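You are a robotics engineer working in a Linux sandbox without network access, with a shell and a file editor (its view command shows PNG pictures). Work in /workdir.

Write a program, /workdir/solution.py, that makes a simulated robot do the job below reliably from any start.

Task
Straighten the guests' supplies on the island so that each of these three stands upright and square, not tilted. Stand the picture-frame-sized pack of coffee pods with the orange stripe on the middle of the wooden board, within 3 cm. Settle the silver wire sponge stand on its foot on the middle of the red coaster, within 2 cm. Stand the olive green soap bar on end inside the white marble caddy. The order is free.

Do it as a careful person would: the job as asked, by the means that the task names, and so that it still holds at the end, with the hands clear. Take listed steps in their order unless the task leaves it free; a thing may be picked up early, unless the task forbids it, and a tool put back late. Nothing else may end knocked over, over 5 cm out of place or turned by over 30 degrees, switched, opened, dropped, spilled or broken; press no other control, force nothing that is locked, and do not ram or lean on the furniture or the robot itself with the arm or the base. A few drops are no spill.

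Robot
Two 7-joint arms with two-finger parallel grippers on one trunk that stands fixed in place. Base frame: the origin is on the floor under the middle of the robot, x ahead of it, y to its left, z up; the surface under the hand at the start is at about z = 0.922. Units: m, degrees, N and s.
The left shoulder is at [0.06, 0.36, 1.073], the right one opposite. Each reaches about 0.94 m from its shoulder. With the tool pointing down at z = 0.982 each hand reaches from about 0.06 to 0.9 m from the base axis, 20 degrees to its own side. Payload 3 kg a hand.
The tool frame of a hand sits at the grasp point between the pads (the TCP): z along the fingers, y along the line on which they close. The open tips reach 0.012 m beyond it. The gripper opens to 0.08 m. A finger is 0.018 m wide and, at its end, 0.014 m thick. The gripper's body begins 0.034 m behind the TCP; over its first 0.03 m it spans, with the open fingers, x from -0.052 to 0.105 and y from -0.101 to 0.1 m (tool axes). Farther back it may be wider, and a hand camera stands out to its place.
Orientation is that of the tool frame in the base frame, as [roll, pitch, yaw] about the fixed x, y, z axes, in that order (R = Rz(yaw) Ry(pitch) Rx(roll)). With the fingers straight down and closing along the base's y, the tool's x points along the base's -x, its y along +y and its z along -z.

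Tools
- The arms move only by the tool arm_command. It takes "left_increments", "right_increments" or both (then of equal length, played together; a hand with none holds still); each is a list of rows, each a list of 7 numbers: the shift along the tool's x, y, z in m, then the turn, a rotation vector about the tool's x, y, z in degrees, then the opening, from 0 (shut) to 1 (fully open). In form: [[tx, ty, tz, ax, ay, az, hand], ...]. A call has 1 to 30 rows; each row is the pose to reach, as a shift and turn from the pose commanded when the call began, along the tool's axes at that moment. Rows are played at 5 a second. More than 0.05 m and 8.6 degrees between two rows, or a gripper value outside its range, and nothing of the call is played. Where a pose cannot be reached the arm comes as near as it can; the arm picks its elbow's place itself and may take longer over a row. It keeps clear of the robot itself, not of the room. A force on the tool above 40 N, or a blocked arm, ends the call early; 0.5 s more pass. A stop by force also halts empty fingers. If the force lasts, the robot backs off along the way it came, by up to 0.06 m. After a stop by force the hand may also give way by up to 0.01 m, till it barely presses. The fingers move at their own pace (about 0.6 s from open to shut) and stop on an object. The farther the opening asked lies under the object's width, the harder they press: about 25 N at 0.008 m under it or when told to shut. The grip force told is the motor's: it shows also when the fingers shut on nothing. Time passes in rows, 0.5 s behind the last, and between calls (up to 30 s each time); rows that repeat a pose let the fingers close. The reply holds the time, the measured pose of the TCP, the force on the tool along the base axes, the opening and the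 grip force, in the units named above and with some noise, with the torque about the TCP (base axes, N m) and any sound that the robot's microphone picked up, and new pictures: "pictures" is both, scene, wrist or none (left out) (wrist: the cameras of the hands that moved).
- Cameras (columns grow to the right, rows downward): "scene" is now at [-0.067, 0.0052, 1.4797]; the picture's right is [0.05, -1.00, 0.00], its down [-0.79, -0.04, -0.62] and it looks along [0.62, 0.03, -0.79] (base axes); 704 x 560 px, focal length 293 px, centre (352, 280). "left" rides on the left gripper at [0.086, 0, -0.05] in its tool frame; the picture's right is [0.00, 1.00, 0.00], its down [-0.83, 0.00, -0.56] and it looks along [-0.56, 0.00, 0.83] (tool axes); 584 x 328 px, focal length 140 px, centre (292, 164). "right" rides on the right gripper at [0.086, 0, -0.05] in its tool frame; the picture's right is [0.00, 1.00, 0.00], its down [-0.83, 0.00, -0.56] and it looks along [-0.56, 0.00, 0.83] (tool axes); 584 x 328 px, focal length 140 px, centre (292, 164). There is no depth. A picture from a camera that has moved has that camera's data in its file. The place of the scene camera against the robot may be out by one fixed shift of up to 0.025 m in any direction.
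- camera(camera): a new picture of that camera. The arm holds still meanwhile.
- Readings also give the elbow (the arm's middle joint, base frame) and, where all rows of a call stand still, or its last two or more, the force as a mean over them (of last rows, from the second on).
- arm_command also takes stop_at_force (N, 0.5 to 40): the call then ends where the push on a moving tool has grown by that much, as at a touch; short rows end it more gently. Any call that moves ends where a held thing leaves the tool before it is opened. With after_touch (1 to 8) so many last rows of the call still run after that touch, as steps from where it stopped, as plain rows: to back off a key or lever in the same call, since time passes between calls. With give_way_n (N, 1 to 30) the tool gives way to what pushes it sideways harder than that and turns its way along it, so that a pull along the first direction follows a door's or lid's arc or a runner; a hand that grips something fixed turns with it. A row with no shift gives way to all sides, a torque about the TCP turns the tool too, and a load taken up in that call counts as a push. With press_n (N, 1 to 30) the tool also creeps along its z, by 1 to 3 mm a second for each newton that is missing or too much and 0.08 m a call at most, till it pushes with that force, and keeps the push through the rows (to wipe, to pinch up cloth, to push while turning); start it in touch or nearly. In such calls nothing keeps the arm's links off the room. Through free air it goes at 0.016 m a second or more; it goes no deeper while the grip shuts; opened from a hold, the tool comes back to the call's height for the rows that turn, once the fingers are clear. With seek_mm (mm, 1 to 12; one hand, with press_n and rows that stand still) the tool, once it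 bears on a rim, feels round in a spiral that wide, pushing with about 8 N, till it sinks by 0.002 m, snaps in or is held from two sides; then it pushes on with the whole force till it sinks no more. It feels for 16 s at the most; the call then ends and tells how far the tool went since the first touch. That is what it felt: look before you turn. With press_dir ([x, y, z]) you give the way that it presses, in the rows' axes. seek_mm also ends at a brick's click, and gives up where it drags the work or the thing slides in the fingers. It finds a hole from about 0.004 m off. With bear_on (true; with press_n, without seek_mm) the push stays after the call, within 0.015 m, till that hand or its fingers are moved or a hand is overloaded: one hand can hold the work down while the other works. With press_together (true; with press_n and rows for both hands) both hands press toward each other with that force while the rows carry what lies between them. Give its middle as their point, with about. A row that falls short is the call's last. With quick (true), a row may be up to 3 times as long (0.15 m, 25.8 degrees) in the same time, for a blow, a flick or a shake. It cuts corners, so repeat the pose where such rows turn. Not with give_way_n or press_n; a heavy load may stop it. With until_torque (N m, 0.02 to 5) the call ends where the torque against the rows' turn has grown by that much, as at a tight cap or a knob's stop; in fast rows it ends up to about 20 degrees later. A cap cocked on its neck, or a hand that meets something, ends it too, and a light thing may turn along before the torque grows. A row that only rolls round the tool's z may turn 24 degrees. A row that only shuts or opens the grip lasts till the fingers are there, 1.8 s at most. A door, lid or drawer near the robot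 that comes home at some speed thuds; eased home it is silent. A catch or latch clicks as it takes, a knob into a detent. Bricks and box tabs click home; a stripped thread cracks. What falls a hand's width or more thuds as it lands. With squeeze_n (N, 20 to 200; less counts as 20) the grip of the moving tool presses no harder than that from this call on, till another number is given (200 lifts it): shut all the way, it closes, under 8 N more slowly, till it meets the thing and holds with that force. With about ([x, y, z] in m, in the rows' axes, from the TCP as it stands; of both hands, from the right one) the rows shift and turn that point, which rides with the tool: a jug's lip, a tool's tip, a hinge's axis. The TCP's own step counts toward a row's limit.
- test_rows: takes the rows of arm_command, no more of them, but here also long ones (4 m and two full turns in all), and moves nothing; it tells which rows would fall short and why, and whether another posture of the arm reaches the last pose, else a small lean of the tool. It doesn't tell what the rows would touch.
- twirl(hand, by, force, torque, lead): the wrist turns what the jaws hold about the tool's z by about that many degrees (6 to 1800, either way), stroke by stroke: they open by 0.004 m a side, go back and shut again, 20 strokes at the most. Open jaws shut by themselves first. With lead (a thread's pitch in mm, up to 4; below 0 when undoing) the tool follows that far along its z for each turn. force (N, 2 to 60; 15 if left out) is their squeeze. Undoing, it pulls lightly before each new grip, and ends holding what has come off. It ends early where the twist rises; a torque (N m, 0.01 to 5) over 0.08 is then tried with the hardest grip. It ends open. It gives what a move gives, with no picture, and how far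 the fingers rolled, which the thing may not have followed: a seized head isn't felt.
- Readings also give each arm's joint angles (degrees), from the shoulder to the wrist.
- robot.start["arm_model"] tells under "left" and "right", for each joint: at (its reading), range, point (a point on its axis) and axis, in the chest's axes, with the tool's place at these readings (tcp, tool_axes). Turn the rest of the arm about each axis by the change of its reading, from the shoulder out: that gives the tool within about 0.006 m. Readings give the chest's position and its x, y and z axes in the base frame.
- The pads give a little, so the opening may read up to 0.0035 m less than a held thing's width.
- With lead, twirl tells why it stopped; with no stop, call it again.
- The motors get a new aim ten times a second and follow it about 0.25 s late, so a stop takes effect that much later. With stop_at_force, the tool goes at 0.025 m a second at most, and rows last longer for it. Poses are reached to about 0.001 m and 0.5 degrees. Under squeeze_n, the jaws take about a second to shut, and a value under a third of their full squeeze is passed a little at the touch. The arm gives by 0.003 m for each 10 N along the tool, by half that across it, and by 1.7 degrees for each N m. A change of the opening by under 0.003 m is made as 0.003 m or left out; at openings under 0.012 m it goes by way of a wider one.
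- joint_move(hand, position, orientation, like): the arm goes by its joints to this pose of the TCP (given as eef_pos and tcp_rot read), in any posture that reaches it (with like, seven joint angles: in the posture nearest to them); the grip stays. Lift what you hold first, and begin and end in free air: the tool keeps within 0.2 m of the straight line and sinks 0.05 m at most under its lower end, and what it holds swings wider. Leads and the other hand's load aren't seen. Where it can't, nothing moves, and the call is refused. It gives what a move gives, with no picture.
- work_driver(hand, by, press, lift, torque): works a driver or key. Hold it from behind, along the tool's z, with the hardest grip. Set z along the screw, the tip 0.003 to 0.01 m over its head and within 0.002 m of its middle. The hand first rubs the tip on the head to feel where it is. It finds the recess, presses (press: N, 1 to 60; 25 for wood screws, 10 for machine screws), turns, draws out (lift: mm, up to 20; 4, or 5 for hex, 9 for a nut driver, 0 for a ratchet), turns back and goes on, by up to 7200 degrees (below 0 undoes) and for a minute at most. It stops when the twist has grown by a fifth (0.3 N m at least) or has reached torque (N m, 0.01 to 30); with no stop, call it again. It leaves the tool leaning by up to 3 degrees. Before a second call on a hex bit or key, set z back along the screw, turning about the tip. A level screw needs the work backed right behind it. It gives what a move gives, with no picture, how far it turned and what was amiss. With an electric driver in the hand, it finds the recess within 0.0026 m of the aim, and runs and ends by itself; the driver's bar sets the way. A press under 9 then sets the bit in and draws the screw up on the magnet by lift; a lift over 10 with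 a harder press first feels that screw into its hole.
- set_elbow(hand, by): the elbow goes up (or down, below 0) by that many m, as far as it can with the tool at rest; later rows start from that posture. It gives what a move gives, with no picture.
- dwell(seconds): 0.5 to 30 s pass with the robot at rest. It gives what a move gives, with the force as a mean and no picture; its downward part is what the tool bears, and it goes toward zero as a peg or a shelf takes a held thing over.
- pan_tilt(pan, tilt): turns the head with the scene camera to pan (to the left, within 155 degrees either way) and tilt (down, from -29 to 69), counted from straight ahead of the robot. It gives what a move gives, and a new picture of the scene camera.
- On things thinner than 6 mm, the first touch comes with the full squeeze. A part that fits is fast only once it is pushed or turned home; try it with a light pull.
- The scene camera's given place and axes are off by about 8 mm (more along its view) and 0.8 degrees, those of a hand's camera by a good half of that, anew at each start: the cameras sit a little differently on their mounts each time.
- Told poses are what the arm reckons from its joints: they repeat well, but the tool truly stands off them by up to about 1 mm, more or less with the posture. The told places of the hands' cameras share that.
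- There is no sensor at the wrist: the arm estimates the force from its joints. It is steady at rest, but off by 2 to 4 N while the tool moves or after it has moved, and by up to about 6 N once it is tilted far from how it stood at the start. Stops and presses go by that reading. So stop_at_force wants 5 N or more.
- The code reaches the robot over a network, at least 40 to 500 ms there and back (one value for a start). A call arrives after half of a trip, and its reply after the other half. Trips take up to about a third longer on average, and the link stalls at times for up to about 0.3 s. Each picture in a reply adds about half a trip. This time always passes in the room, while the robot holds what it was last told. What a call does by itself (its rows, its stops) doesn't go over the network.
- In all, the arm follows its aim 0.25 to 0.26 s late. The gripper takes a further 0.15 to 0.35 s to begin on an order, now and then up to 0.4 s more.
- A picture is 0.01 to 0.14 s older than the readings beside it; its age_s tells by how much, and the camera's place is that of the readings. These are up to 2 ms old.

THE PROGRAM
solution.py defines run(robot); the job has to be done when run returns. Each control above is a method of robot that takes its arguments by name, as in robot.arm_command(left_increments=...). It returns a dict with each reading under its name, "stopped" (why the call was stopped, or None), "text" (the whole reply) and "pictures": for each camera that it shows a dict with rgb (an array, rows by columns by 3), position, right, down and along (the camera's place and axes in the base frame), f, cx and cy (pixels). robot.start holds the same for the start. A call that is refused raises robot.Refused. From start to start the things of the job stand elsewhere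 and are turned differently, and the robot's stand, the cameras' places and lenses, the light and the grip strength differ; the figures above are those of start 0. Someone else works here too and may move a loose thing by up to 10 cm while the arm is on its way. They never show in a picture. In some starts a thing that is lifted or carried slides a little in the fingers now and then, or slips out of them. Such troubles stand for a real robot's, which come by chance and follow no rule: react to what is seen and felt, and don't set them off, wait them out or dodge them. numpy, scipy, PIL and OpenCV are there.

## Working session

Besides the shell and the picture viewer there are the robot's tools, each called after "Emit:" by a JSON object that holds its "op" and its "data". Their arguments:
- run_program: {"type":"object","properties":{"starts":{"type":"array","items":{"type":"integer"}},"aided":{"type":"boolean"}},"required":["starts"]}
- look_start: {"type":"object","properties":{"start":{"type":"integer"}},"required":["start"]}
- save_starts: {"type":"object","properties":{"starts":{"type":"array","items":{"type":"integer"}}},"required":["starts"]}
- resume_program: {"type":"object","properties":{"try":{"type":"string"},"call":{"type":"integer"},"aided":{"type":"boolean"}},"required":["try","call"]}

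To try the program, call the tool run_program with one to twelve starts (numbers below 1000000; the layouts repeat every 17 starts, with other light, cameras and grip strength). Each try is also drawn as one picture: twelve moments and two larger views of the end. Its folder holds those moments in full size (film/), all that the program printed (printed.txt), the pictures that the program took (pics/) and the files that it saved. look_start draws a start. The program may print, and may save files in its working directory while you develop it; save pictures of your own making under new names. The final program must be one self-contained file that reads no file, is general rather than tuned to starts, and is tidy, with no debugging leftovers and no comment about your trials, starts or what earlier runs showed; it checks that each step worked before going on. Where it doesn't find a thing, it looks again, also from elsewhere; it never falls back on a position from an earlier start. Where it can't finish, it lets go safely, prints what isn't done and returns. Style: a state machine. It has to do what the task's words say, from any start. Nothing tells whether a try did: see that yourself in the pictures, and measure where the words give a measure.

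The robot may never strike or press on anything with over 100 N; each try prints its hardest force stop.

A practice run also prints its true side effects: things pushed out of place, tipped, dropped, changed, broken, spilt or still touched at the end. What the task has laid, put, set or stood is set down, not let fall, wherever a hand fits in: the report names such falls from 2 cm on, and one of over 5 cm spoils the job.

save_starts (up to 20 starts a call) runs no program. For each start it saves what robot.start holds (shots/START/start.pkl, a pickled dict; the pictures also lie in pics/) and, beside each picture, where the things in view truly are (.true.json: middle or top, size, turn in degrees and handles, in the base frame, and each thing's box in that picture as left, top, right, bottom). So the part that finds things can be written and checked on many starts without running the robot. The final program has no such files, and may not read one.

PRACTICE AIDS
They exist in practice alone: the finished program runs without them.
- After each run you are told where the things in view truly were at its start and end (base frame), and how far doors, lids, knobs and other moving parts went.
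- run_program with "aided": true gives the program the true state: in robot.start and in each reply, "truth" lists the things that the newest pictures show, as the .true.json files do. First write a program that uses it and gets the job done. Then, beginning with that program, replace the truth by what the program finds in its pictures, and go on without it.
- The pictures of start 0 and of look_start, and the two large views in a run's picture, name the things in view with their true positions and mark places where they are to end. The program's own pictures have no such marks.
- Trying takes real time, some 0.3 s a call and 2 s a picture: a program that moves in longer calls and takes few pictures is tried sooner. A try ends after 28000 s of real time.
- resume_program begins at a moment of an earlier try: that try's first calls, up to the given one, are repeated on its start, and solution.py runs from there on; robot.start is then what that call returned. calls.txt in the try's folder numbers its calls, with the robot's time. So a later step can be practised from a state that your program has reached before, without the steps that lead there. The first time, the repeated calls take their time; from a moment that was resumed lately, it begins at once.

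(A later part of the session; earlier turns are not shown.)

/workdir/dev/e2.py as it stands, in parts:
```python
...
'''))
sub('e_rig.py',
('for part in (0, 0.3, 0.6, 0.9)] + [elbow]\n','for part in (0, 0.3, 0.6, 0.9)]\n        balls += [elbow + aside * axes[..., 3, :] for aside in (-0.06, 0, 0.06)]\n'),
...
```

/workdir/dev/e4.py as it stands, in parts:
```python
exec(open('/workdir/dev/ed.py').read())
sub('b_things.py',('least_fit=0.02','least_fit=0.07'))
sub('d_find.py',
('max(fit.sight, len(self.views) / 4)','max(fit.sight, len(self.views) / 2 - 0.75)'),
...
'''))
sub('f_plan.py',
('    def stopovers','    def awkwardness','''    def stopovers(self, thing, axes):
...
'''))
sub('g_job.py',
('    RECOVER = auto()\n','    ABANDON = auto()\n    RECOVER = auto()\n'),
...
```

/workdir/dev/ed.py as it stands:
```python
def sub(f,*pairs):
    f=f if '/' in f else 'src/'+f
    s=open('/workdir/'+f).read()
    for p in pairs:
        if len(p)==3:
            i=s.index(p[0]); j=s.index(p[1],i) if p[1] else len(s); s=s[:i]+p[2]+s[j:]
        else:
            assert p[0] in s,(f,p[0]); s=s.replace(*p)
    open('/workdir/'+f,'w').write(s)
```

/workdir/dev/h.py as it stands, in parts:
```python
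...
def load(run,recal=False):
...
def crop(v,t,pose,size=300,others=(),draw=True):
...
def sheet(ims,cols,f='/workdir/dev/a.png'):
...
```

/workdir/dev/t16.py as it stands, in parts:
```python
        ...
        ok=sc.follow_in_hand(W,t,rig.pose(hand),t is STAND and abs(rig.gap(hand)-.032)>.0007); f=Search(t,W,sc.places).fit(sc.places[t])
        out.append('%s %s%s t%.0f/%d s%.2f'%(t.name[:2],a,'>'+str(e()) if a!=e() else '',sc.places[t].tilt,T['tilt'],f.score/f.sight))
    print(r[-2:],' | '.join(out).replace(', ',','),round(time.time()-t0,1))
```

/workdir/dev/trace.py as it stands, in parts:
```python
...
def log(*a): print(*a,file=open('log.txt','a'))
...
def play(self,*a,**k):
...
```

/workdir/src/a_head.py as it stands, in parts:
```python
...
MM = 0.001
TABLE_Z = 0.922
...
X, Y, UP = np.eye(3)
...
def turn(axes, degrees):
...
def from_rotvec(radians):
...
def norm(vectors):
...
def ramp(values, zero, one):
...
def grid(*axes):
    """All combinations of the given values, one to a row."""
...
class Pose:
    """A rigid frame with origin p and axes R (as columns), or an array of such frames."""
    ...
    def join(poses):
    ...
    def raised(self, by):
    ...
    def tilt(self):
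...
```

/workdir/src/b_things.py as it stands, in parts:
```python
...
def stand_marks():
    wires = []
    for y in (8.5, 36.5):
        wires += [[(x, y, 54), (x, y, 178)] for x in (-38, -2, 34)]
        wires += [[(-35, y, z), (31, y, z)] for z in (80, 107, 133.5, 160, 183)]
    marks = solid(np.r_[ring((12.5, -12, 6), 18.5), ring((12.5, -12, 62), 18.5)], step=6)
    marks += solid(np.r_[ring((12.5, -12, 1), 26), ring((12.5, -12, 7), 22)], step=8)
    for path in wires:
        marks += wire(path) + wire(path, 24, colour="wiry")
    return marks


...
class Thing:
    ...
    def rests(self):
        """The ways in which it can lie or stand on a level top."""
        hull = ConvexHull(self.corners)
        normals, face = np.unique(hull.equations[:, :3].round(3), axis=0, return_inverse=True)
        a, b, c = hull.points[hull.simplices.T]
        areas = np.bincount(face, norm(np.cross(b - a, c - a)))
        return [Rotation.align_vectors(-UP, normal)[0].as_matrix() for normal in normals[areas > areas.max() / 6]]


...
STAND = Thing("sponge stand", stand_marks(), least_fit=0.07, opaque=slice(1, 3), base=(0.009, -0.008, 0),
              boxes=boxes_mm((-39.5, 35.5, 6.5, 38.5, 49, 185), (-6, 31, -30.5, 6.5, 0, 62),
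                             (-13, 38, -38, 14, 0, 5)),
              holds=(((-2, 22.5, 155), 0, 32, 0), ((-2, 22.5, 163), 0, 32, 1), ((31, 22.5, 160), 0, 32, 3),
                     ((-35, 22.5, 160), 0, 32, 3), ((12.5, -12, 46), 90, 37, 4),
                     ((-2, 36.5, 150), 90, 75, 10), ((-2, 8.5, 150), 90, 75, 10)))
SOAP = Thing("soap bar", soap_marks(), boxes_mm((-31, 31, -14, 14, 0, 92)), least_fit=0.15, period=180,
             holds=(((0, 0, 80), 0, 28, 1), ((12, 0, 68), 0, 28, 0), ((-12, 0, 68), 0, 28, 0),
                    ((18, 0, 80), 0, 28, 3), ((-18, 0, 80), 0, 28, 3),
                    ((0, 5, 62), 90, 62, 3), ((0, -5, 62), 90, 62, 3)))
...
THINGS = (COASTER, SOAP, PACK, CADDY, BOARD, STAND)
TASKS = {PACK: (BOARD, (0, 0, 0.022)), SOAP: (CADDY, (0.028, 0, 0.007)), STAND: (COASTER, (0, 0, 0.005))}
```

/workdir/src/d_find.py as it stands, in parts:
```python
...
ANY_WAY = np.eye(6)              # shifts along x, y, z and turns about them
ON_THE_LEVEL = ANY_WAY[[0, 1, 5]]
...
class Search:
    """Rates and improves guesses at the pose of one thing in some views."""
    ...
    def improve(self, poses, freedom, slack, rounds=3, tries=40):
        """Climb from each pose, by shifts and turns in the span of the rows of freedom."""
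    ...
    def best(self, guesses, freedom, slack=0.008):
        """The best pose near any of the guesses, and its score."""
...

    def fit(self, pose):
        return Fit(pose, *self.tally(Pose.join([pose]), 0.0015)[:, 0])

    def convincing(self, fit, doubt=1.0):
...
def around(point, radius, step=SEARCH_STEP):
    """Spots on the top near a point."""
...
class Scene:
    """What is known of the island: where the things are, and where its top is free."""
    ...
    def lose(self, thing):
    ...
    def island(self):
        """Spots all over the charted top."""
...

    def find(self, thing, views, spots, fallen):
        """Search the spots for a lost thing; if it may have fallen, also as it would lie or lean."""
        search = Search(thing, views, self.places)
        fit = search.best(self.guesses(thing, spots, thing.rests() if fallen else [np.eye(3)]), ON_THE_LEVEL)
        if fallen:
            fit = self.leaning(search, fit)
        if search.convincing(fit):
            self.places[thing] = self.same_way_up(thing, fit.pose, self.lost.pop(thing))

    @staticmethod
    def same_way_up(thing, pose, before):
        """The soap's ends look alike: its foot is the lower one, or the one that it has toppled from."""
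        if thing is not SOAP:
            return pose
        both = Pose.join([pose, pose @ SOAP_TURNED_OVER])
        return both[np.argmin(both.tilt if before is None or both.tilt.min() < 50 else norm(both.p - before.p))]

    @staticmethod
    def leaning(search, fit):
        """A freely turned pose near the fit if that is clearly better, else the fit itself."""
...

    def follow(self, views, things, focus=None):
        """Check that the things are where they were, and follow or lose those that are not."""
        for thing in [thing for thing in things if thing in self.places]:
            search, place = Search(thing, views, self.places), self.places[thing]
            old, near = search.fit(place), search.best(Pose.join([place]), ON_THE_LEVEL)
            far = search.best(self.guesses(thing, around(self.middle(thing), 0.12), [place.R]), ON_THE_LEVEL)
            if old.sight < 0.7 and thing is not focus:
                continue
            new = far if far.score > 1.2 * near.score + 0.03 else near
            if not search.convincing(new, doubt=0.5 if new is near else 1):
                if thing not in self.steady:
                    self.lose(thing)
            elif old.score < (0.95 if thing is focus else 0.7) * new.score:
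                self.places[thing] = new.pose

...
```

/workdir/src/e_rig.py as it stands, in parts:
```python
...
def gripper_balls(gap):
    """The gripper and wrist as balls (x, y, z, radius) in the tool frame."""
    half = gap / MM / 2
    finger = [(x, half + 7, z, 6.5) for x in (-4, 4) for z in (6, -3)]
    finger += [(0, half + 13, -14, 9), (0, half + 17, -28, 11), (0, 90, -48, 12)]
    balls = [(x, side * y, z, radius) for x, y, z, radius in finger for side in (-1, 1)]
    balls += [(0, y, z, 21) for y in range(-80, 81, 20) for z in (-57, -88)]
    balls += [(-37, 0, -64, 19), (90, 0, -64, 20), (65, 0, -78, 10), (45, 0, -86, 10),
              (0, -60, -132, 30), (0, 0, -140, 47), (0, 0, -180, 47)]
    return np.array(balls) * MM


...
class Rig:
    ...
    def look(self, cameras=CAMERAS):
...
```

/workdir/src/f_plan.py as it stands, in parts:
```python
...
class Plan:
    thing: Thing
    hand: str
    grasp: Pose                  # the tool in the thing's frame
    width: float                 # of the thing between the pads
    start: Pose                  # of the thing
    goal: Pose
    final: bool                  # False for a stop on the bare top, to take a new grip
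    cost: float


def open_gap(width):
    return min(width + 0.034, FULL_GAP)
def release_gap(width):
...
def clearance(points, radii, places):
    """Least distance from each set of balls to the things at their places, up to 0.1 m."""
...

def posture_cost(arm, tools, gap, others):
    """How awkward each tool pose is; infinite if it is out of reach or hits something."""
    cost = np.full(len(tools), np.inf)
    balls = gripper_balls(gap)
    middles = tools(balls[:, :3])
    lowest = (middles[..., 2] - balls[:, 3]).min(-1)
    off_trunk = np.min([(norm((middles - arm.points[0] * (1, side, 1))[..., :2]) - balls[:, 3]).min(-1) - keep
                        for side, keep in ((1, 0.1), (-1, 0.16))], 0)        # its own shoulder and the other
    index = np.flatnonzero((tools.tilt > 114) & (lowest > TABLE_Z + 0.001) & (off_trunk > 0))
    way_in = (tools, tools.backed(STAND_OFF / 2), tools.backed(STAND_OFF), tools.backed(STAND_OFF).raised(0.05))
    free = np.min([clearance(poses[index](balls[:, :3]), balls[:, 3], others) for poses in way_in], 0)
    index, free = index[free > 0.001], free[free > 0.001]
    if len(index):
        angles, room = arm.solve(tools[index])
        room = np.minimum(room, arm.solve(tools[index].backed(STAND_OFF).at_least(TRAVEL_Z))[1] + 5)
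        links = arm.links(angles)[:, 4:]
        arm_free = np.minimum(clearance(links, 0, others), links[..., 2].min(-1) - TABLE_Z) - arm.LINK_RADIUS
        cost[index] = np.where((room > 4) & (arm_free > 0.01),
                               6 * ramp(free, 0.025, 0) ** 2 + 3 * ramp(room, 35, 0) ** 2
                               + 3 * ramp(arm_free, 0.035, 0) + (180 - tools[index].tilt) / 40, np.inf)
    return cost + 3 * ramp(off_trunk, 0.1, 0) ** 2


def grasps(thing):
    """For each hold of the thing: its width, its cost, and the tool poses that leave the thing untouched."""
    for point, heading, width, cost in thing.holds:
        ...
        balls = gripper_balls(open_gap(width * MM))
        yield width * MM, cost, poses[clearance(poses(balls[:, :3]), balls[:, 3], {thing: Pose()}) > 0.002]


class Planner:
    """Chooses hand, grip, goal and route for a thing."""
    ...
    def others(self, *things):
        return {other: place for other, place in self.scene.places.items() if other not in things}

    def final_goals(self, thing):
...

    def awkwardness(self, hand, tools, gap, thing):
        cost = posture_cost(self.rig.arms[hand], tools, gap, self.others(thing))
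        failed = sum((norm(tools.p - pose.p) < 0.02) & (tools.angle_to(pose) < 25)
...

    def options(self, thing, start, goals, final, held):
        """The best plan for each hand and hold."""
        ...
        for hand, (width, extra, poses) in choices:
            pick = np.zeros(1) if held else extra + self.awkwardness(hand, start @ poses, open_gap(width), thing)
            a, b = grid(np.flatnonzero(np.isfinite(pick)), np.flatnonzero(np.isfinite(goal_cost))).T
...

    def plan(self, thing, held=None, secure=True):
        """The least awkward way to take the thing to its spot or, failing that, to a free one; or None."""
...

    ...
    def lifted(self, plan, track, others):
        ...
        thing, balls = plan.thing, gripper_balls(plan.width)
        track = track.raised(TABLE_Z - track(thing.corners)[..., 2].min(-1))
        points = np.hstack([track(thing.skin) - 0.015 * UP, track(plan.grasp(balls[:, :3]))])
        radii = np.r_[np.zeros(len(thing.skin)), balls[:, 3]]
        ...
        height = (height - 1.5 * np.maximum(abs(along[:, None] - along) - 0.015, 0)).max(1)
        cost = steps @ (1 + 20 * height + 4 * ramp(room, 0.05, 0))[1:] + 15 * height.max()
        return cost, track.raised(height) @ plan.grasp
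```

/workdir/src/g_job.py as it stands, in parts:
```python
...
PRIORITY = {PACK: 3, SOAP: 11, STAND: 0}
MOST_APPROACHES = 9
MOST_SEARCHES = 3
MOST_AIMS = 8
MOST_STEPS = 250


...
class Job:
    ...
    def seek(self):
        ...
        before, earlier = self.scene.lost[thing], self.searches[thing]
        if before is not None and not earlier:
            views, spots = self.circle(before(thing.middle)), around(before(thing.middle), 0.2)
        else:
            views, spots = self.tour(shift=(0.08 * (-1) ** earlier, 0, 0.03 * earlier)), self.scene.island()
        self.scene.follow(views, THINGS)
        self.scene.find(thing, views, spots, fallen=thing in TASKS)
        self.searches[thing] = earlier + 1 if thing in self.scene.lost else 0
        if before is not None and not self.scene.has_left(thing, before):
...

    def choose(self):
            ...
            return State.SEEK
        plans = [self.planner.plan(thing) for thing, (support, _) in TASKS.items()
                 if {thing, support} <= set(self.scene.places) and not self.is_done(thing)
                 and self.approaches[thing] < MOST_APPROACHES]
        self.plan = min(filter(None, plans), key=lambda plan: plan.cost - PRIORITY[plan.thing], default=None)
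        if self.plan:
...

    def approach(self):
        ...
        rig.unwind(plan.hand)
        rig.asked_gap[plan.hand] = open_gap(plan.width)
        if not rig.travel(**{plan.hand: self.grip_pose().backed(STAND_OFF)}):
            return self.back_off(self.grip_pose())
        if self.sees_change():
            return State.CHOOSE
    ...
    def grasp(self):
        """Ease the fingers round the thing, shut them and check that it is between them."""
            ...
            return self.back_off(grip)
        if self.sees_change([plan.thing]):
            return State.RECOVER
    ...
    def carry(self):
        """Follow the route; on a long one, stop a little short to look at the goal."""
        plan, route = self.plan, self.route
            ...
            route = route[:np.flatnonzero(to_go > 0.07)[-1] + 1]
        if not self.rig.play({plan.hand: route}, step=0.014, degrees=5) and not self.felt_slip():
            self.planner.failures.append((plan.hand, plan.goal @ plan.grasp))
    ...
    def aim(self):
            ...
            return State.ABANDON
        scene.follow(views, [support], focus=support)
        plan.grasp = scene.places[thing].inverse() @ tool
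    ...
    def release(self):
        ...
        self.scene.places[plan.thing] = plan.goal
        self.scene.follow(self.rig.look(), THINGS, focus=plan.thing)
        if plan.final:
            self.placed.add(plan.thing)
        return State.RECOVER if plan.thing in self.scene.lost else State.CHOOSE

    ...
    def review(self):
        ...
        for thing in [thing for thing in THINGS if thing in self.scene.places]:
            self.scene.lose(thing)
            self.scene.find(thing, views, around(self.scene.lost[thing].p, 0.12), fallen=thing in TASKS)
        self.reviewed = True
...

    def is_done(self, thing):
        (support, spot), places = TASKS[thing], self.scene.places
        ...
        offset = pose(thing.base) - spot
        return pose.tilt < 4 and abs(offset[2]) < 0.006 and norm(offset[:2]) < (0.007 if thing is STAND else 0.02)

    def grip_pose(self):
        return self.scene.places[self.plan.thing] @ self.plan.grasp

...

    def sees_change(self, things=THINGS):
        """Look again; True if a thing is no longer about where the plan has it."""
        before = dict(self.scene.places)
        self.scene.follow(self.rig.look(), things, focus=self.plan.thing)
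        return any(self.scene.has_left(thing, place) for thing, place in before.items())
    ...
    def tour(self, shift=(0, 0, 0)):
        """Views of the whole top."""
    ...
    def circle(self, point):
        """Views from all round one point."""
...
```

```bash
cd /workdir && cat > dev/l.sh <<'E'
# run, pattern to start at, number of lines
grep -v "choose>SEEK\|choose>REVIEW" /workdir/runs/$1/log.txt | sed -n "/$2/,\$p" | head -${3:-14} | sed 's/ cpu[0-9.]*//; s/sponge stand/sp/g; s/soap bar/so/g; s/pack of pods/pa/g; s/the force on the tool changed by as much as was asked.*/touch/; s/stopped in row//; s/; the commanded.*//; s/0\.\([0-9]\{2,3\}\)/.\1/g' | cut -c1-${4:-170}
E
for s in 51 52 54; do echo == $s; sh dev/l.sh 008_start$s DROP 13; done; echo; sh dev/l.sh 008_start51 "approach>CHOOSE" 2; echo == 58;  sh dev/l.sh 008_start58 DROP 3; grep -B1 "carry>REC" runs/008_start5[14]/log.txt | cut -c26-100
```

```text
== 51
DROP (0.5, 'x', 35)
  444 recover>CHOOSE v132 LOST sp  
  454 seek>CHOOSE v139 spon(291 93 976 y18 t63) true[.291, .094, .975] y18.0 t64 LOST coaster  
  473 seek>CHOOSE v146 LOST coaster  
  492 seek>CHOOSE v153 LOST coaster  
  511 seek>CHOOSE v160 LOST coaster  
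  529 review>CHOOSE v167 soap(646 64 975 y-179 t0) true[.647, .063, .975] y180.0 t0 pack(527 -178 1026 y-90 t0) true[.527, -.179, 1.026] y-91.0 t0 cadd(647 93 984 y-90 t0
  529 choose>FINISH v167 LOST coaster  
  529 finish>DONE v167 LOST coaster  
== 52
DROP (0.5, 'x', -35)
  184 recover>CHOOSE v55 LOST sp  
  194 seek>CHOOSE v62 spon(401 332 976 y-33 t63) true[.402, .333, .975] y-32.0 t64  
  194 choose>APPROACH v62 sp left w37 lean40 cost8.7 final1 spon(299 336 1020 y127 t0) 
  217 approach>GRASP v68  
  227 grasp>CARRY v71 spon(401 332 976 y-32 t63) true[.402, .333, .975] y-32.0 t64  gap39.7
  238 carry>AIM v71 spon(300 336 1044 y127 t0) true[.402, .333, .975] y-32.0 t64  gap39.7
  242 aim>CARRY v74 coas(292 431 924 y124 t0) true[.294, .432, .924] y-144.0 t0 spon(297 338 1046 y124 t4) true[.298, .336, 1.045] y127.0 t1 sp left w37 lean43 cost3.0 fi
  244 carry>AIM v74 spon(291 418 1045 y124 t0) true[.298, .336, 1.045] y127.0 t1  gap39.7
  246 aim>SET_DOWN v77 coas(293 432 924 y124 t0) true[.294, .432, .924] y-144.0 t0 spon(291 415 1044 y126 t2) true[.291, .416, 1.044] y127.0 t3 sp left w37 lean44 cost2.7
   play:  9 (left hand): touch
  251 set_down>RELEASE v77  gap39.7
  256 release>CHOOSE v80 spon(285 415 1020 y123 t0) true[.287, .417, 1.019] y124.0 t0  
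== 54
DROP (0.5, 'y', 35)
  371 recover>CHOOSE v103 LOST sp  
  382 seek>CHOOSE v110 spon(432 163 944 y154 t96) true[.434, .166, .943] y121.0 t97  
  407 review>CHOOSE v117 coas(280 251 924 y-5 t0) true[.28, .251, .924] y85.0 t0 soap(591 61 975 y2 t0) true[.592, .061, .975] y-180.0 t0 pack(478 -259 1026 y-86 t0) true
  424 seek>CHOOSE v124 LOST sp  
  446 seek>CHOOSE v131 spon(427 172 938 y-180 t95) true[.434, .166, .943] y121.0 t97  
  446 choose>APPROACH v131 sp left w32 lean50 cost9.1 final1 spon(271 260 1020 y-5 t0) 
  474 approach>CHOOSE v134 LOST sp  
  487 seek>CHOOSE v141 spon(428 167 939 y169 t98) true[.434, .166, .943] y121.0 t97  
  511 review>CHOOSE v148 coas(280 251 924 y-6 t0) true[.28, .251, .924] y85.0 t0 soap(592 60 975 y180 t0) true[.592, .061, .975] y-180.0 t0 pack(478 -259 1026 y-86 t0) tr
  528 seek>CHOOSE v155 LOST sp  
  550 seek>CHOOSE v162 spon(428 171 938 y177 t95) true[.434, .166, .943] y121.0 t97  
  550 choose>APPROACH v162 sp left w32 lean60 cost9.5 final1 spon(271 260 1020 y-6 t0) 

  381 approach>CHOOSE v116 LOST pa  
  394 seek>CHOOSE v123 pack(527 -178 1026 y-91 t0) true[.527, -.179, 1.026] y-91.0 t0  
== 58
DROP (.85, 'x', 0)
  166 recover>CHOOSE v37 LOST so  
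  182 seek>CHOOSE v44 soap(362 86 936 y112 t90) true[.362, .085, .936] y112.0 t90  
   play: stopped in row 16 (left hand): the held thing left the tool; the c
  120 carry>RECOVER v37 cpu0.0 soap(445 198 998 y34 t0) true[0.369, 0.342, 

   play: stopped in row 5 (left hand): the held thing left the tool; the co
  170 carry>RECOVER v53 cpu0.0 soap(433 204 998 y-134 t0) true[0.425, 0.218

   play: stopped in row 7 (left hand): the held thing left the tool; the co
  222 carry>RECOVER v69 cpu0.0 soap(449 180 998 y37 t0) true[0.425, 0.219, 

   play: stopped in row 5 (left hand): the held thing left the tool; the co
  279 carry>RECOVER v85 cpu0.0 soap(455 206 998 y56 t0) true[0.445, 0.223, 

   play: stopped in row 11 (right hand): the held thing left the tool; the 
   79 carry>RECOVER v22 cpu0.0 pack(480 -259 1052 y-86 t0) true[0.478, -0.1

   play: stopped in row 5 (left hand): the held thing left the tool; the co
  178 carry>RECOVER v53 cpu0.0 soap(573 358 998 y172 t0) true[0.581, 0.372,

   play: stopped in row 6 (left hand): the held thing left the tool; the co
  232 carry>RECOVER v69 cpu0.0 soap(566 343 998 y174 t0) true[0.583, 0.372,
```

```bash
cd /workdir && cat > dev/t17.py <<'E'
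exec(open('/workdir/dev/h.py').read())
ims=[]
for r,g in (('008_start54',110),('008_start51',139)):
    V,rig=load(r); D=pickle.load(open(f'runs/{r}/log.pkl','rb'))['log']; P=Pose(*D[g]['places']['sponge stand'])
    for k in (0,1,2,3,6): ims.append(crop(V[g-7+k],STAND,P,size=310,draw=k in(0,3)))
sheet(ims,5)
for R in STAND.rests(): print(R[2].round(2),Pose(R=R).tilt.round())
E
python dev/t17.py; sh dev/l.sh 008_start54 " 550 choose" 12
```

```text
[1. 0. 0.] 90.0
[0.88 0.   0.48] 62.0
[0.86 0.51 0.  ] 90.0
[ 0.    0.99 -0.13] 97.0
[ 0.    0.96 -0.29] 107.0
[0. 0. 1.] 0.0
[-0.  0. -1.] 180.0
[-0.   -0.89  0.45] 63.0
[-0. -1.  0.] 90.0
[-0.99 -0.1  -0.  ] 90.0
[-1.    0.   -0.01] 91.0
  550 choose>APPROACH v162 sp left w32 lean60 cost9.5 final1 spon(271 260 1020 y-6 t0) 
  576 approach>CHOOSE v168 spon(434 160 938 y170 t95) true[.434, .166, .943] y121.0 t97  
  576 choose>APPROACH v168 sp left w32 lean60 cost9.3 final1 spon(271 260 1020 y-6 t0) 
  594 approach>GRASP v174 spon(436 163 938 y171 t95) true[.434, .166, .943] y121.0 t97  
  605 grasp>CARRY v177 spon(437 163 940 y170 t95) true[.434, .166, .943] y121.0 t97  gap35.1
  616 carry>AIM v177 spon(300 198 1051 y8 t14) true[.434, .166, .943] y121.0 t97  gap31.9
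  619 aim>CARRY v180 spon(278 191 1059 y15 t15) true[.278, .193, 1.057] y11.0 t15 sp left w32 lean45 cost3.5 final1 spon(271 260 1020 y-6 t0) gap31.9
  621 carry>AIM v180 spon(271 261 1045 y-6 t0) true[.278, .193, 1.057] y11.0 t15  gap31.9
  624 aim>SET_DOWN v183 spon(271 261 1045 y-6 t0) true[.272, .262, 1.042] y-11.0 t0 sp left w32 lean45 cost2.7 final1 spon(271 260 1020 y-6 t0) gap31.9
   play:  10 (left hand): touch
  629 set_down>RELEASE v183  gap31.9
  634 release>CHOOSE v186 spon(273 260 1020 y-11 t0) true[.273, .261, 1.019] y-11.0 t0  
```

View /workdir/dev/a.png

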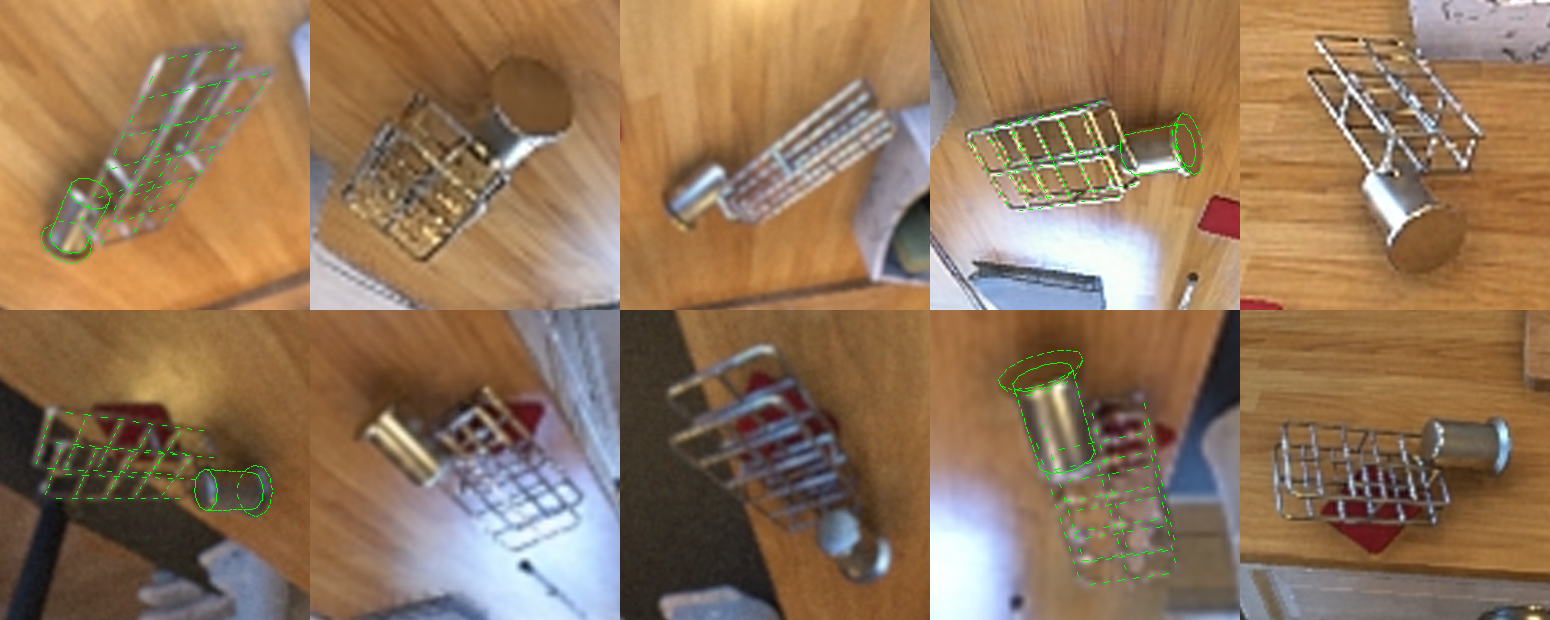

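```bash
cd /workdir && grep -B1 -A1 "40 N" runs/008_start52/log.txt | cut -c1-150; cat > dev/e5.py <<'E'
exec(open('/workdir/dev/ed.py').read())
sub('b_things.py',
('(-13, 38, -38, 14, 0, 5)),','(-13, 38, -23, -1, 0, 5), (2, 23, -38, 14, 0, 5)),'),
('''((12.5, -12, 46), 90, 37, 4),
                     ((-2, 36.5, 150), 90, 75, 10), ((-2, 8.5, 150), 90, 75, 10)))''','''((-2, 36.5, 150), 90, 75, 10), ((12.5, -12, 44), 90, 39, 4),
                     *[((12.5, -12, 30), heading, 39, 5) for heading in range(0, 180, 30)]))'''),
('areas.max() / 6','areas.max() / 8'))
sub('d_find.py',
('        fit = search.best(self.guesses(thing, spots, thing.rests()','        if search.convincing(fit):','''        guesses = self.guesses(thing, spots, thing.rests() if fallen else [np.eye(3)])
        fit = search.best(guesses, ON_THE_LEVEL)
        if fallen:
            free = search.leaning(search.best(guesses, ANY_WAY).pose)
            fit = free if free.score > 1.08 * fit.score + 0.01 * fit.sight else fit
'''),
('    @staticmethod\n    def leaning','    def follow(',''),
('    def fit(self, pose):','''    def leaning(self, pose, count=8000):
        """The best fit in any attitude at about the place of a pose."""
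        middle = self.thing.middle
        for swing, shift in ((2.0, 0.012), (0.3, 0.006), (0.12, 0.003)):
            axes = from_rotvec(self.random.normal(0, swing, (count, 3))) @ pose.R
            guesses = Pose(pose(middle) + self.random.normal(0, shift, (count, 3)) - axes @ middle, axes)
            guesses = guesses.raised(np.maximum(TABLE_Z - guesses(self.thing.corners)[..., 2].min(1), 0))
            fits = self.best(guesses, ANY_WAY, slack=0.003 + shift / 3), self.fit(pose)
            pose = max(fits, key=lambda fit: fit.score).pose
        return self.fit(pose)

    def fit(self, pose):'''))
sub('f_plan.py',
('''    cost: float
''','''    cost: float
    gap: float                   # of the jaws on the way in
    roll: float                  # of the jaws on the way in; they turn the thing square as they shut
'''),
('def posture_cost(arm, tools, gap, others):','def posture_cost(arm, tools, gap, others, least_free):'),
('index, free = index[free > 0.001], free[free > 0.001]','index, free = index[free > least_free], free[free > least_free]'),
('''        return {other: place for other, place in self.scene.places.items() if other not in things}
''','''        return {other: place for other, place in (self.scene.places | self.scene.lost).items()
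                if other not in things and place is not None}
'''),
('''    def awkwardness(self, hand, tools, gap, thing):
        cost = posture_cost(self.rig.arms[hand], tools, gap, self.others(thing))''','''    def awkwardness(self, hand, tools, gap, thing, least_free=0.001):
        cost = posture_cost(self.rig.arms[hand], tools, gap, self.others(thing), least_free)'''),
('    def options','    def options','''    def ways_in(self, hand, thing, tools, width):
        """For each tool pose: the cost, gap and roll of the best way to get the jaws there."""
        wide, narrow = open_gap(width), release_gap(width + 0.002)
        ways = np.array([(0, wide, 0, MM), (4, narrow, 0, MM), (4, wide, 20, MM), (4, wide, -20, MM),
                         (12, narrow, 0, -5 * MM)])          # the last may brush a neighbour
        costs = np.array([extra + self.awkwardness(hand, tools @ Pose(R=turn("x", roll)), gap, thing, free)
                          for extra, gap, roll, free in ways])
        return np.column_stack([costs.min(0), ways[costs.argmin(0), 1:3]])

'''),
('            pick = np.zeros(1) if held','    def plan(self','''            ways = np.zeros((1, 3)) if held else self.ways_in(hand, thing, start @ poses, width)
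            a, b = grid(np.flatnonzero(np.isfinite(ways[:, 0])), np.flatnonzero(np.isfinite(goal_cost))).T
            cost = self.awkwardness(hand, goals[b] @ poses[a], release_gap(width), thing)
            cost += extra + ways[a, 0] + goal_cost[b]
            if np.isfinite(cost).any():
                k = cost.argmin()
                yield Plan(thing, hand, poses[a[k]], width, start, goals[b[k]], final, cost[k], *ways[a[k], 1:])

'''),
('''        yield width * MM, cost, poses[clearance(poses(balls[:, :3]), balls[:, 3], {thing: Pose()}) > 0.002]
''','''        if poses := poses[clearance(poses(balls[:, :3]), balls[:, 3], {thing: Pose()}) > 0.002]:
            yield width * MM, cost, poses
'''),
('track(thing.skin) - 0.015 * UP,','track(thing.skin) - sag * UP,'),
('        track = track.raised(TABLE_Z - track','        sag = 0.003 if thing is SOAP else 0.015              # a deep grip lets a thing slide and still holds it\n        track = track.raised(TABLE_Z - track'),
('ramp(room, 0.05, 0)','ramp(room, 0.08, 0)'))
sub('g_job.py',
('MOST_APPROACHES = 9','MOST_APPROACHES = 14'),('MOST_STEPS = 250','MOST_STEPS = 400'),
('        plans = [self.planner.plan(thing) for thing, (support','        self.plan = min(','''        plans = [self.planner.plan(thing) for thing in TASKS if self.is_due(thing)]
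'''),
('rig.asked_gap[plan.hand] = open_gap(plan.width)','rig.asked_gap[plan.hand] = plan.gap'),
('self.sees_change([plan.thing])','self.sees_change()'),('def sees_change(self, things=THINGS)','def sees_change(self)'),('self.rig.look(), things, focus','self.rig.look(), THINGS, focus'),
('        """Follow the route; on a long','        if not self.rig.play({plan.hand: route}','''        """Follow the route, but stop for another look before it climbs over anything tall."""
        plan, route = self.plan, self.route
        climb = np.flatnonzero(route.p[:, 2] > route.p[1, 2] + 0.04)
        if len(climb) and norm((route.p[climb[0]] - route.p[0])[:2]) > 0.1:
            route = route[:np.flatnonzero(route.p[:climb[0], 2] < route.p[1, 2] + 0.01)[-1] + 1]
'''),
('scene.follow(views, [support], focus=support)','scene.follow(views, self.planner.others(thing), focus=support)'),
('''        if plan.final:
            self.placed.add(plan.thing)
''','''        self.searches.clear()
        if plan.final:
            self.placed.add(plan.thing)
'''),
('''            self.scene.lose(thing)
            self.scene.find(thing, views, around(self.scene.lost[thing].p, 0.12), fallen=thing in TASKS)''','''            spots = around(self.scene.middle(thing), 0.12)
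            self.scene.lose(thing)
            self.scene.find(thing, views, spots, fallen=thing in TASKS)'''),
('    def is_done(self','''    def is_due(self, thing):
        """Whether to move the thing now; one that has fallen is stood up even if its spot is not in sight."""
        places = self.scene.places
        return (thing in places and (TASKS[thing][0] in places or places[thing].tilt > MOST_TILT)
                and not self.is_done(thing) and self.approaches[thing] < MOST_APPROACHES)

    def is_done(self'''),
('pose.tilt < 4 and','pose.tilt < MOST_TILT and'),('MOST_AIMS = 8\n','MOST_AIMS = 8\nMOST_TILT = 4\n'),
('return self.scene.places[self.plan.thing] @ self.plan.grasp','return self.scene.places[self.plan.thing] @ self.plan.grasp @ Pose(R=turn("x", self.plan.roll))'))
E
python dev/e5.py; cat > dev/t18.py <<'E'
exec(open('/workdir/dev/h.py').read())
NM={t.name[:2]:t for t in THINGS}
for a in sys.argv[1:]:
    r,n,*gs=a.split(':'); t=NM[n]; V,rig=load(r); L=pickle.load(open(f'runs/{r}/log.pkl','rb')); D=L['log']
    for g in map(int,gs):
        sc=Scene(); sc.room_map=L['room']; sc.places={x:Pose(*D[g-1]['places'][x.name]) for x in THINGS if x.name in D[g-1]['places'] and x is not t}; T=V[g-1].raw[t]; sc.lost={t:None}; t0=time.time()
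        sc.find(t,V[g-7:g],around(np.array(T['centre'])+.03,.2),True)
        if t in sc.lost: print(a,g,'lost'); continue
        P=sc.places[t]; f=Search(t,V[g-7:g],sc.places).fit(P); t1=time.time(); rig.reading=V[g-1].reading; p=Planner(rig,sc).plan(t)
        print(r,g,(1e3*(sc.middle(t)-T['centre'])).round(),'t%.0f/%d'%(P.tilt,T['tilt']),'x%.0f/%d'%(np.degrees(np.arctan2(P.R[1,0],P.R[0,0])),T['yaw']),'s%.2f'%(f.score/f.sight),'%.0fs %.0fs'%(t1-t0,time.time()-t1),p and (p.hand,p.final,round(p.cost),(p.grasp.p*1e3).round().tolist(),round(180-p.grasp.tilt),round(p.gap*1e3),int(p.roll)))
E
python dev/t18.py 008_start54:sp:110:117:131:141:162 005_start21:so:$(python -c "
import pickle;L=pickle.load(open('runs/005_start21/log.pkl','rb'))['log'];print(max(i for i,l in enumerate(L) if l['tag']=='fallen')+1)") > dev/o0.txt 2>&1 & python dev/t18.py 008_start51:sp:139 008_start52:sp:62 008_start58:so:44 008_start57:so:$(grep "seek>.*soap" runs/008_start57/log.txt | grep -o " v[0-9]*" | tr -d ' v') 008_start56:so:$(grep "seek>.*soap" runs/008_start56/log.txt | head -1| grep -o " v[0-9]*" | tr -d ' v') > dev/o1.txt 2>&1; wait; tail -n 8 dev/o[01].txt
```

```text
  271 approach>GRASP v86 cpu4.3 coas(293 432 924 y126 t0) true[0.294, 0.432, 0.924] y-144.0 t0 spon(286 417 1020 y123 t0) true[0.287, 0.417, 1.019] y1
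   play: stopped in row 19 (left hand): the force on the tool passed its limit at 40 N (the reading []
  282 grasp>CARRY v89 cpu0.9 spon(286 417 1019 y122 t0) true[0.287, 0.417, 1.019] y124.0 t0  gap31.9
==> dev/o0.txt <==
008_start54 131 [-7.  6. -5.] t94/97 x124/121 s0.10 31s 2s ('left', True, 9, [31.0, 22.0, 160.0], 40, 66, 0)
008_start54 141 [-5. -1. -3.] t99/97 x121/121 s0.07 17s 2s ('left', True, 13, [31.0, 22.0, 160.0], 50, 66, -20)
008_start54 162 [-6.  5. -5.] t95/97 x125/121 s0.09 16s 2s ('left', True, 9, [31.0, 22.0, 160.0], 60, 66, 0)
Traceback (most recent call last):
  File "/workdir/dev/t18.py", line 6, in <module>
    sc=Scene(); sc.room_map=L['room']; sc.places={x:Pose(*D[g-1]['places'][x.name]) for x in THINGS if x.name in D[g-1]['places'] and x is not t}; T=V[g-1].raw[t]; sc.lost={t:None}; t0=time.time()
                            ~^^^^^^^^
KeyError: 'room'

==> dev/o1.txt <==
008_start51 139 [ 0. -1.  1.] t63/64 x18/18 s0.08 32s 1s ('right', True, 9, [12.0, -12.0, 44.0], 40, 73, 0)
008_start52 62 [-1. -1.  1.] t63/64 x-32/-32 s0.11 23s 2s ('left', True, 8, [-2.0, 22.0, 155.0], 10, 66, -20)
008_start58 44 [-0.  1.  0.] t90/90 x112/112 s0.47 14s 1s ('left', False, 38, [0.0, 5.0, 62.0], 50, 80, 0)
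008_start57 60 [-2.  1.  1.] t6/0 x4/-180 s0.39 11s 1s ('left', True, 18, [0.0, 0.0, 80.0], 0, 39, 0)
008_start56 44 [ 4. -0.  2.] t88/90 x6/179 s0.35 11s 1s None
```

```bash
cd /workdir && head -2 dev/o0.txt; cat > dev/t19.py <<'E'
exec(open('/workdir/dev/h.py').read())
r='008_start54'; V,rig=load(r); D=pickle.load(open(f'runs/{r}/log.pkl','rb'))['log']
A=Pose(*D[110]['places']['sponge stand']); B=Pose(*D[162]['places']['sponge stand']); ims=[]
for g in (110,117,131,141,162):
    s=Search(STAND,V[g-7:g],{}); o=[]
    for P in (A,B):
        f=s.fit(s.improve(s.improve(Pose.join([P]),ANY_WAY,.002,5),ANY_WAY,.001,5)[0]); o.append('%.2f/%.1f %s'%(f.score,f.sight,(1e3*(f.pose(STAND.middle)-[.434,.166,.943])).round()))
    print(g,o)
for i in (165,171,174): ims.append(crop(V[i],STAND,A,size=500))
V,rig=load('008_start52')
for i in (65,68,71):
    D=pickle.load(open(f'runs/008_start52/log.pkl','rb'))['log']; ims.append(crop(V[i],STAND,Pose(*D[i]['places']['sponge stand']),size=500))
sheet(ims,3)
E
python dev/t19.py
```

```text
008_start54 110 [-2. -4.  0.] t96/97 x122/121 s0.09 31s 1s ('left', True, 13, [31.0, 22.0, 160.0], 60, 66, -20)
008_start54:sp:110:117:131:141:162 117 lost
110 ['0.54/5.8 [-2. -3.  1.]', '0.31/5.7 [-5.  5. -2.]']
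117 ['0.21/4.2 [-2. -3.  0.]', '0.25/4.2 [-7.  2. -3.]']
131 ['0.26/3.7 [-1. -2.  1.]', '0.35/3.6 [-6.  5. -4.]']
141 ['0.34/5.5 [-2. -2.  0.]', '0.35/5.4 [-7.  2. -4.]']
162 ['0.26/3.7 [-1. -2.  1.]', '0.33/3.6 [-6.  4. -5.]']
```

View /workdir/dev/a.png

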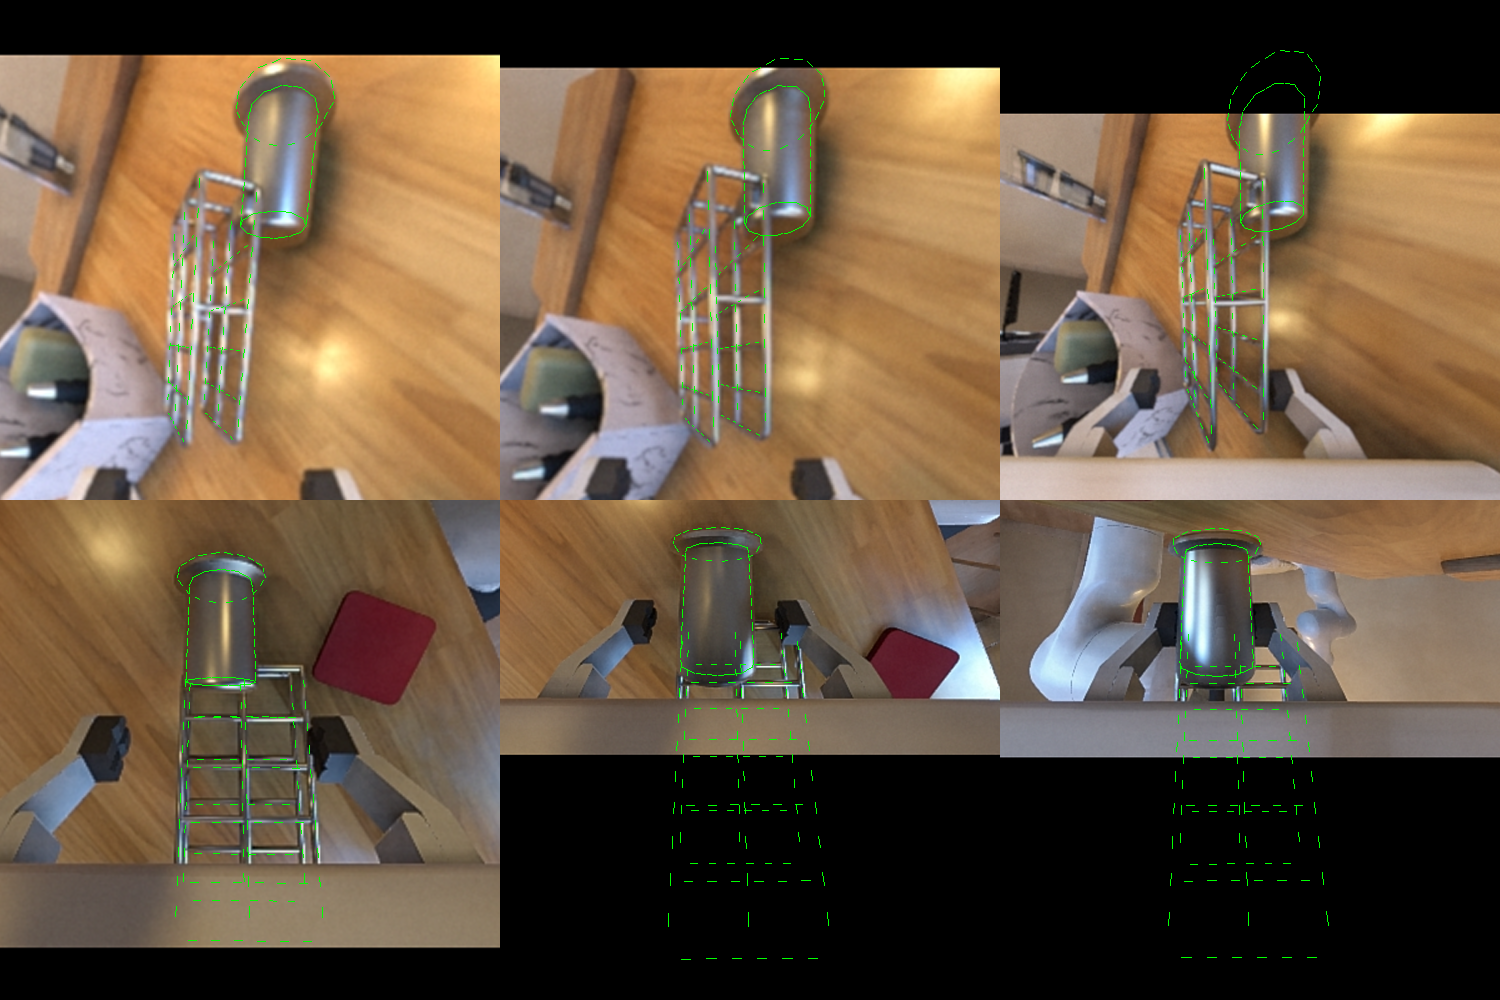

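```bash
cd /workdir && cat > dev/e6.py <<'E'
exec(open('/workdir/dev/ed.py').read())
sub('b_things.py',
('    wires = []\n','    wires = [[(x, 8.5, z), (x, 36.5, z)] for x in (-38, 34) for z in (53, 109)]\n'),
('(80, 107, 133.5, 160, 183)','(53, 80, 107, 133.5, 160, 183)'),
('((12.5, -12, 44), 90, 39, 4)','((12.5, -12, 38), 90, 38, 4)'),('heading, 39, 5','heading, 38, 5'),
('((-2, 22.5, 155), 0, 32, 0), ((-2, 22.5, 163), 0, 32, 1)','((-2, 22.5, 157), 0, 32, 0), ((-2, 22.5, 163), 0, 32, 1.5)'))
sub('e_rig.py',('        balls += [(-37' if False else '    balls += [(-37, 0, -64, 19)','    balls += [(x, y, -44, 10) for x in (-18, 18) for y in (-14, 0, 14)]\n    balls += [(-37, 0, -64, 19)'))
sub('d_find.py',
('def find(self, thing, views, spots, fallen):','def find(self, thing, views, spots, fallen, doubt=1.0):'),
('''            fit = free if free.score > 1.08 * fit.score + 0.01 * fit.sight else fit
        if search.convincing(fit):''','''            slight = free.pose.R[2] @ fit.pose.R[2] > 0.99 or (thing is SOAP and abs(free.pose.R[2]).max() > 0.99)
            fit = free if free.score > (1.3 if slight else 1.08) * fit.score + 0.01 * fit.sight else fit
        if search.convincing(fit, doubt):'''),
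('free.pose.R[2] @ fit.pose.R[2] > 0.99 or (thing is SOAP and abs(free.pose.R[2]).max() > 0.99)','abs(free.pose.R[2]) @ abs(fit.pose.R[2]) > 0.99'))
sub('g_job.py',
('        if before is not None and not earlier:','        self.scene.follow(views','''        if before is not None and not earlier:
            point = before(thing.middle)
            views, spots, doubt = self.circle(point), around(point, 0.2), 0.6
        else:
            shift = (0.08 * (-1) ** earlier, 0, 0.03 * earlier)
            views, spots, doubt = self.tour(shift), self.scene.island(), 1.0
'''),
('''        self.scene.find(thing, views, spots, fallen=thing in TASKS)
        self.searches''','''        self.scene.find(thing, views, spots, thing in TASKS, doubt)
        self.searches'''),
('self.scene.find(thing, views, spots, fallen=thing in TASKS)','self.scene.find(thing, views, spots, fallen=thing in TASKS, doubt=0.6)'))
E
python dev/e6.py; sh dev/build.sh dev/trace.py; python dev/t18.py 008_start54:sp:110:117:131 > dev/o0.txt 2>&1 & python dev/t18.py 008_start51:sp:139 008_start57:so:60 008_start54:sp:141 > dev/o1.txt 2>&1; wait; cat dev/o[01].txt; python dev/t11.py 5 20
```

```text
1504 solution.py
008_start54 110 [-2. -3.  0.] t96/97 x123/121 s0.09 45s 2s ('left', True, 13, [31.0, 22.0, 160.0], 60, 66, -20)
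008_start54:sp:110:117:131 117 lost
008_start54 131 [-6.  5. -4.] t95/97 x125/121 s0.08 28s 2s ('left', True, 9, [31.0, 22.0, 160.0], 50, 66, 0)
008_start51:sp:139 139 lost
008_start57 60 [1. 1. 0.] t0/0 x1/-180 s0.34 19s 2s ('left', True, 15, [0.0, 0.0, 80.0], 0, 39, 0)
008_start54 141 [-5. -2. -2.] t100/97 x120/121 s0.07 43s 2s ('left', True, 13, [31.0, 22.0, 160.0], 50, 66, -20)
{'pack of pods': 6, 'soap bar': 6, 'sponge stand': 13}
005_start24 ['[12. 68.]0 soap left c1.6 f1 h30', '[  0. 142.]0 pack right c0.5 f1 h30', '[ -2. 157.]0 spon left c2.1 f1 h30'] 11
```

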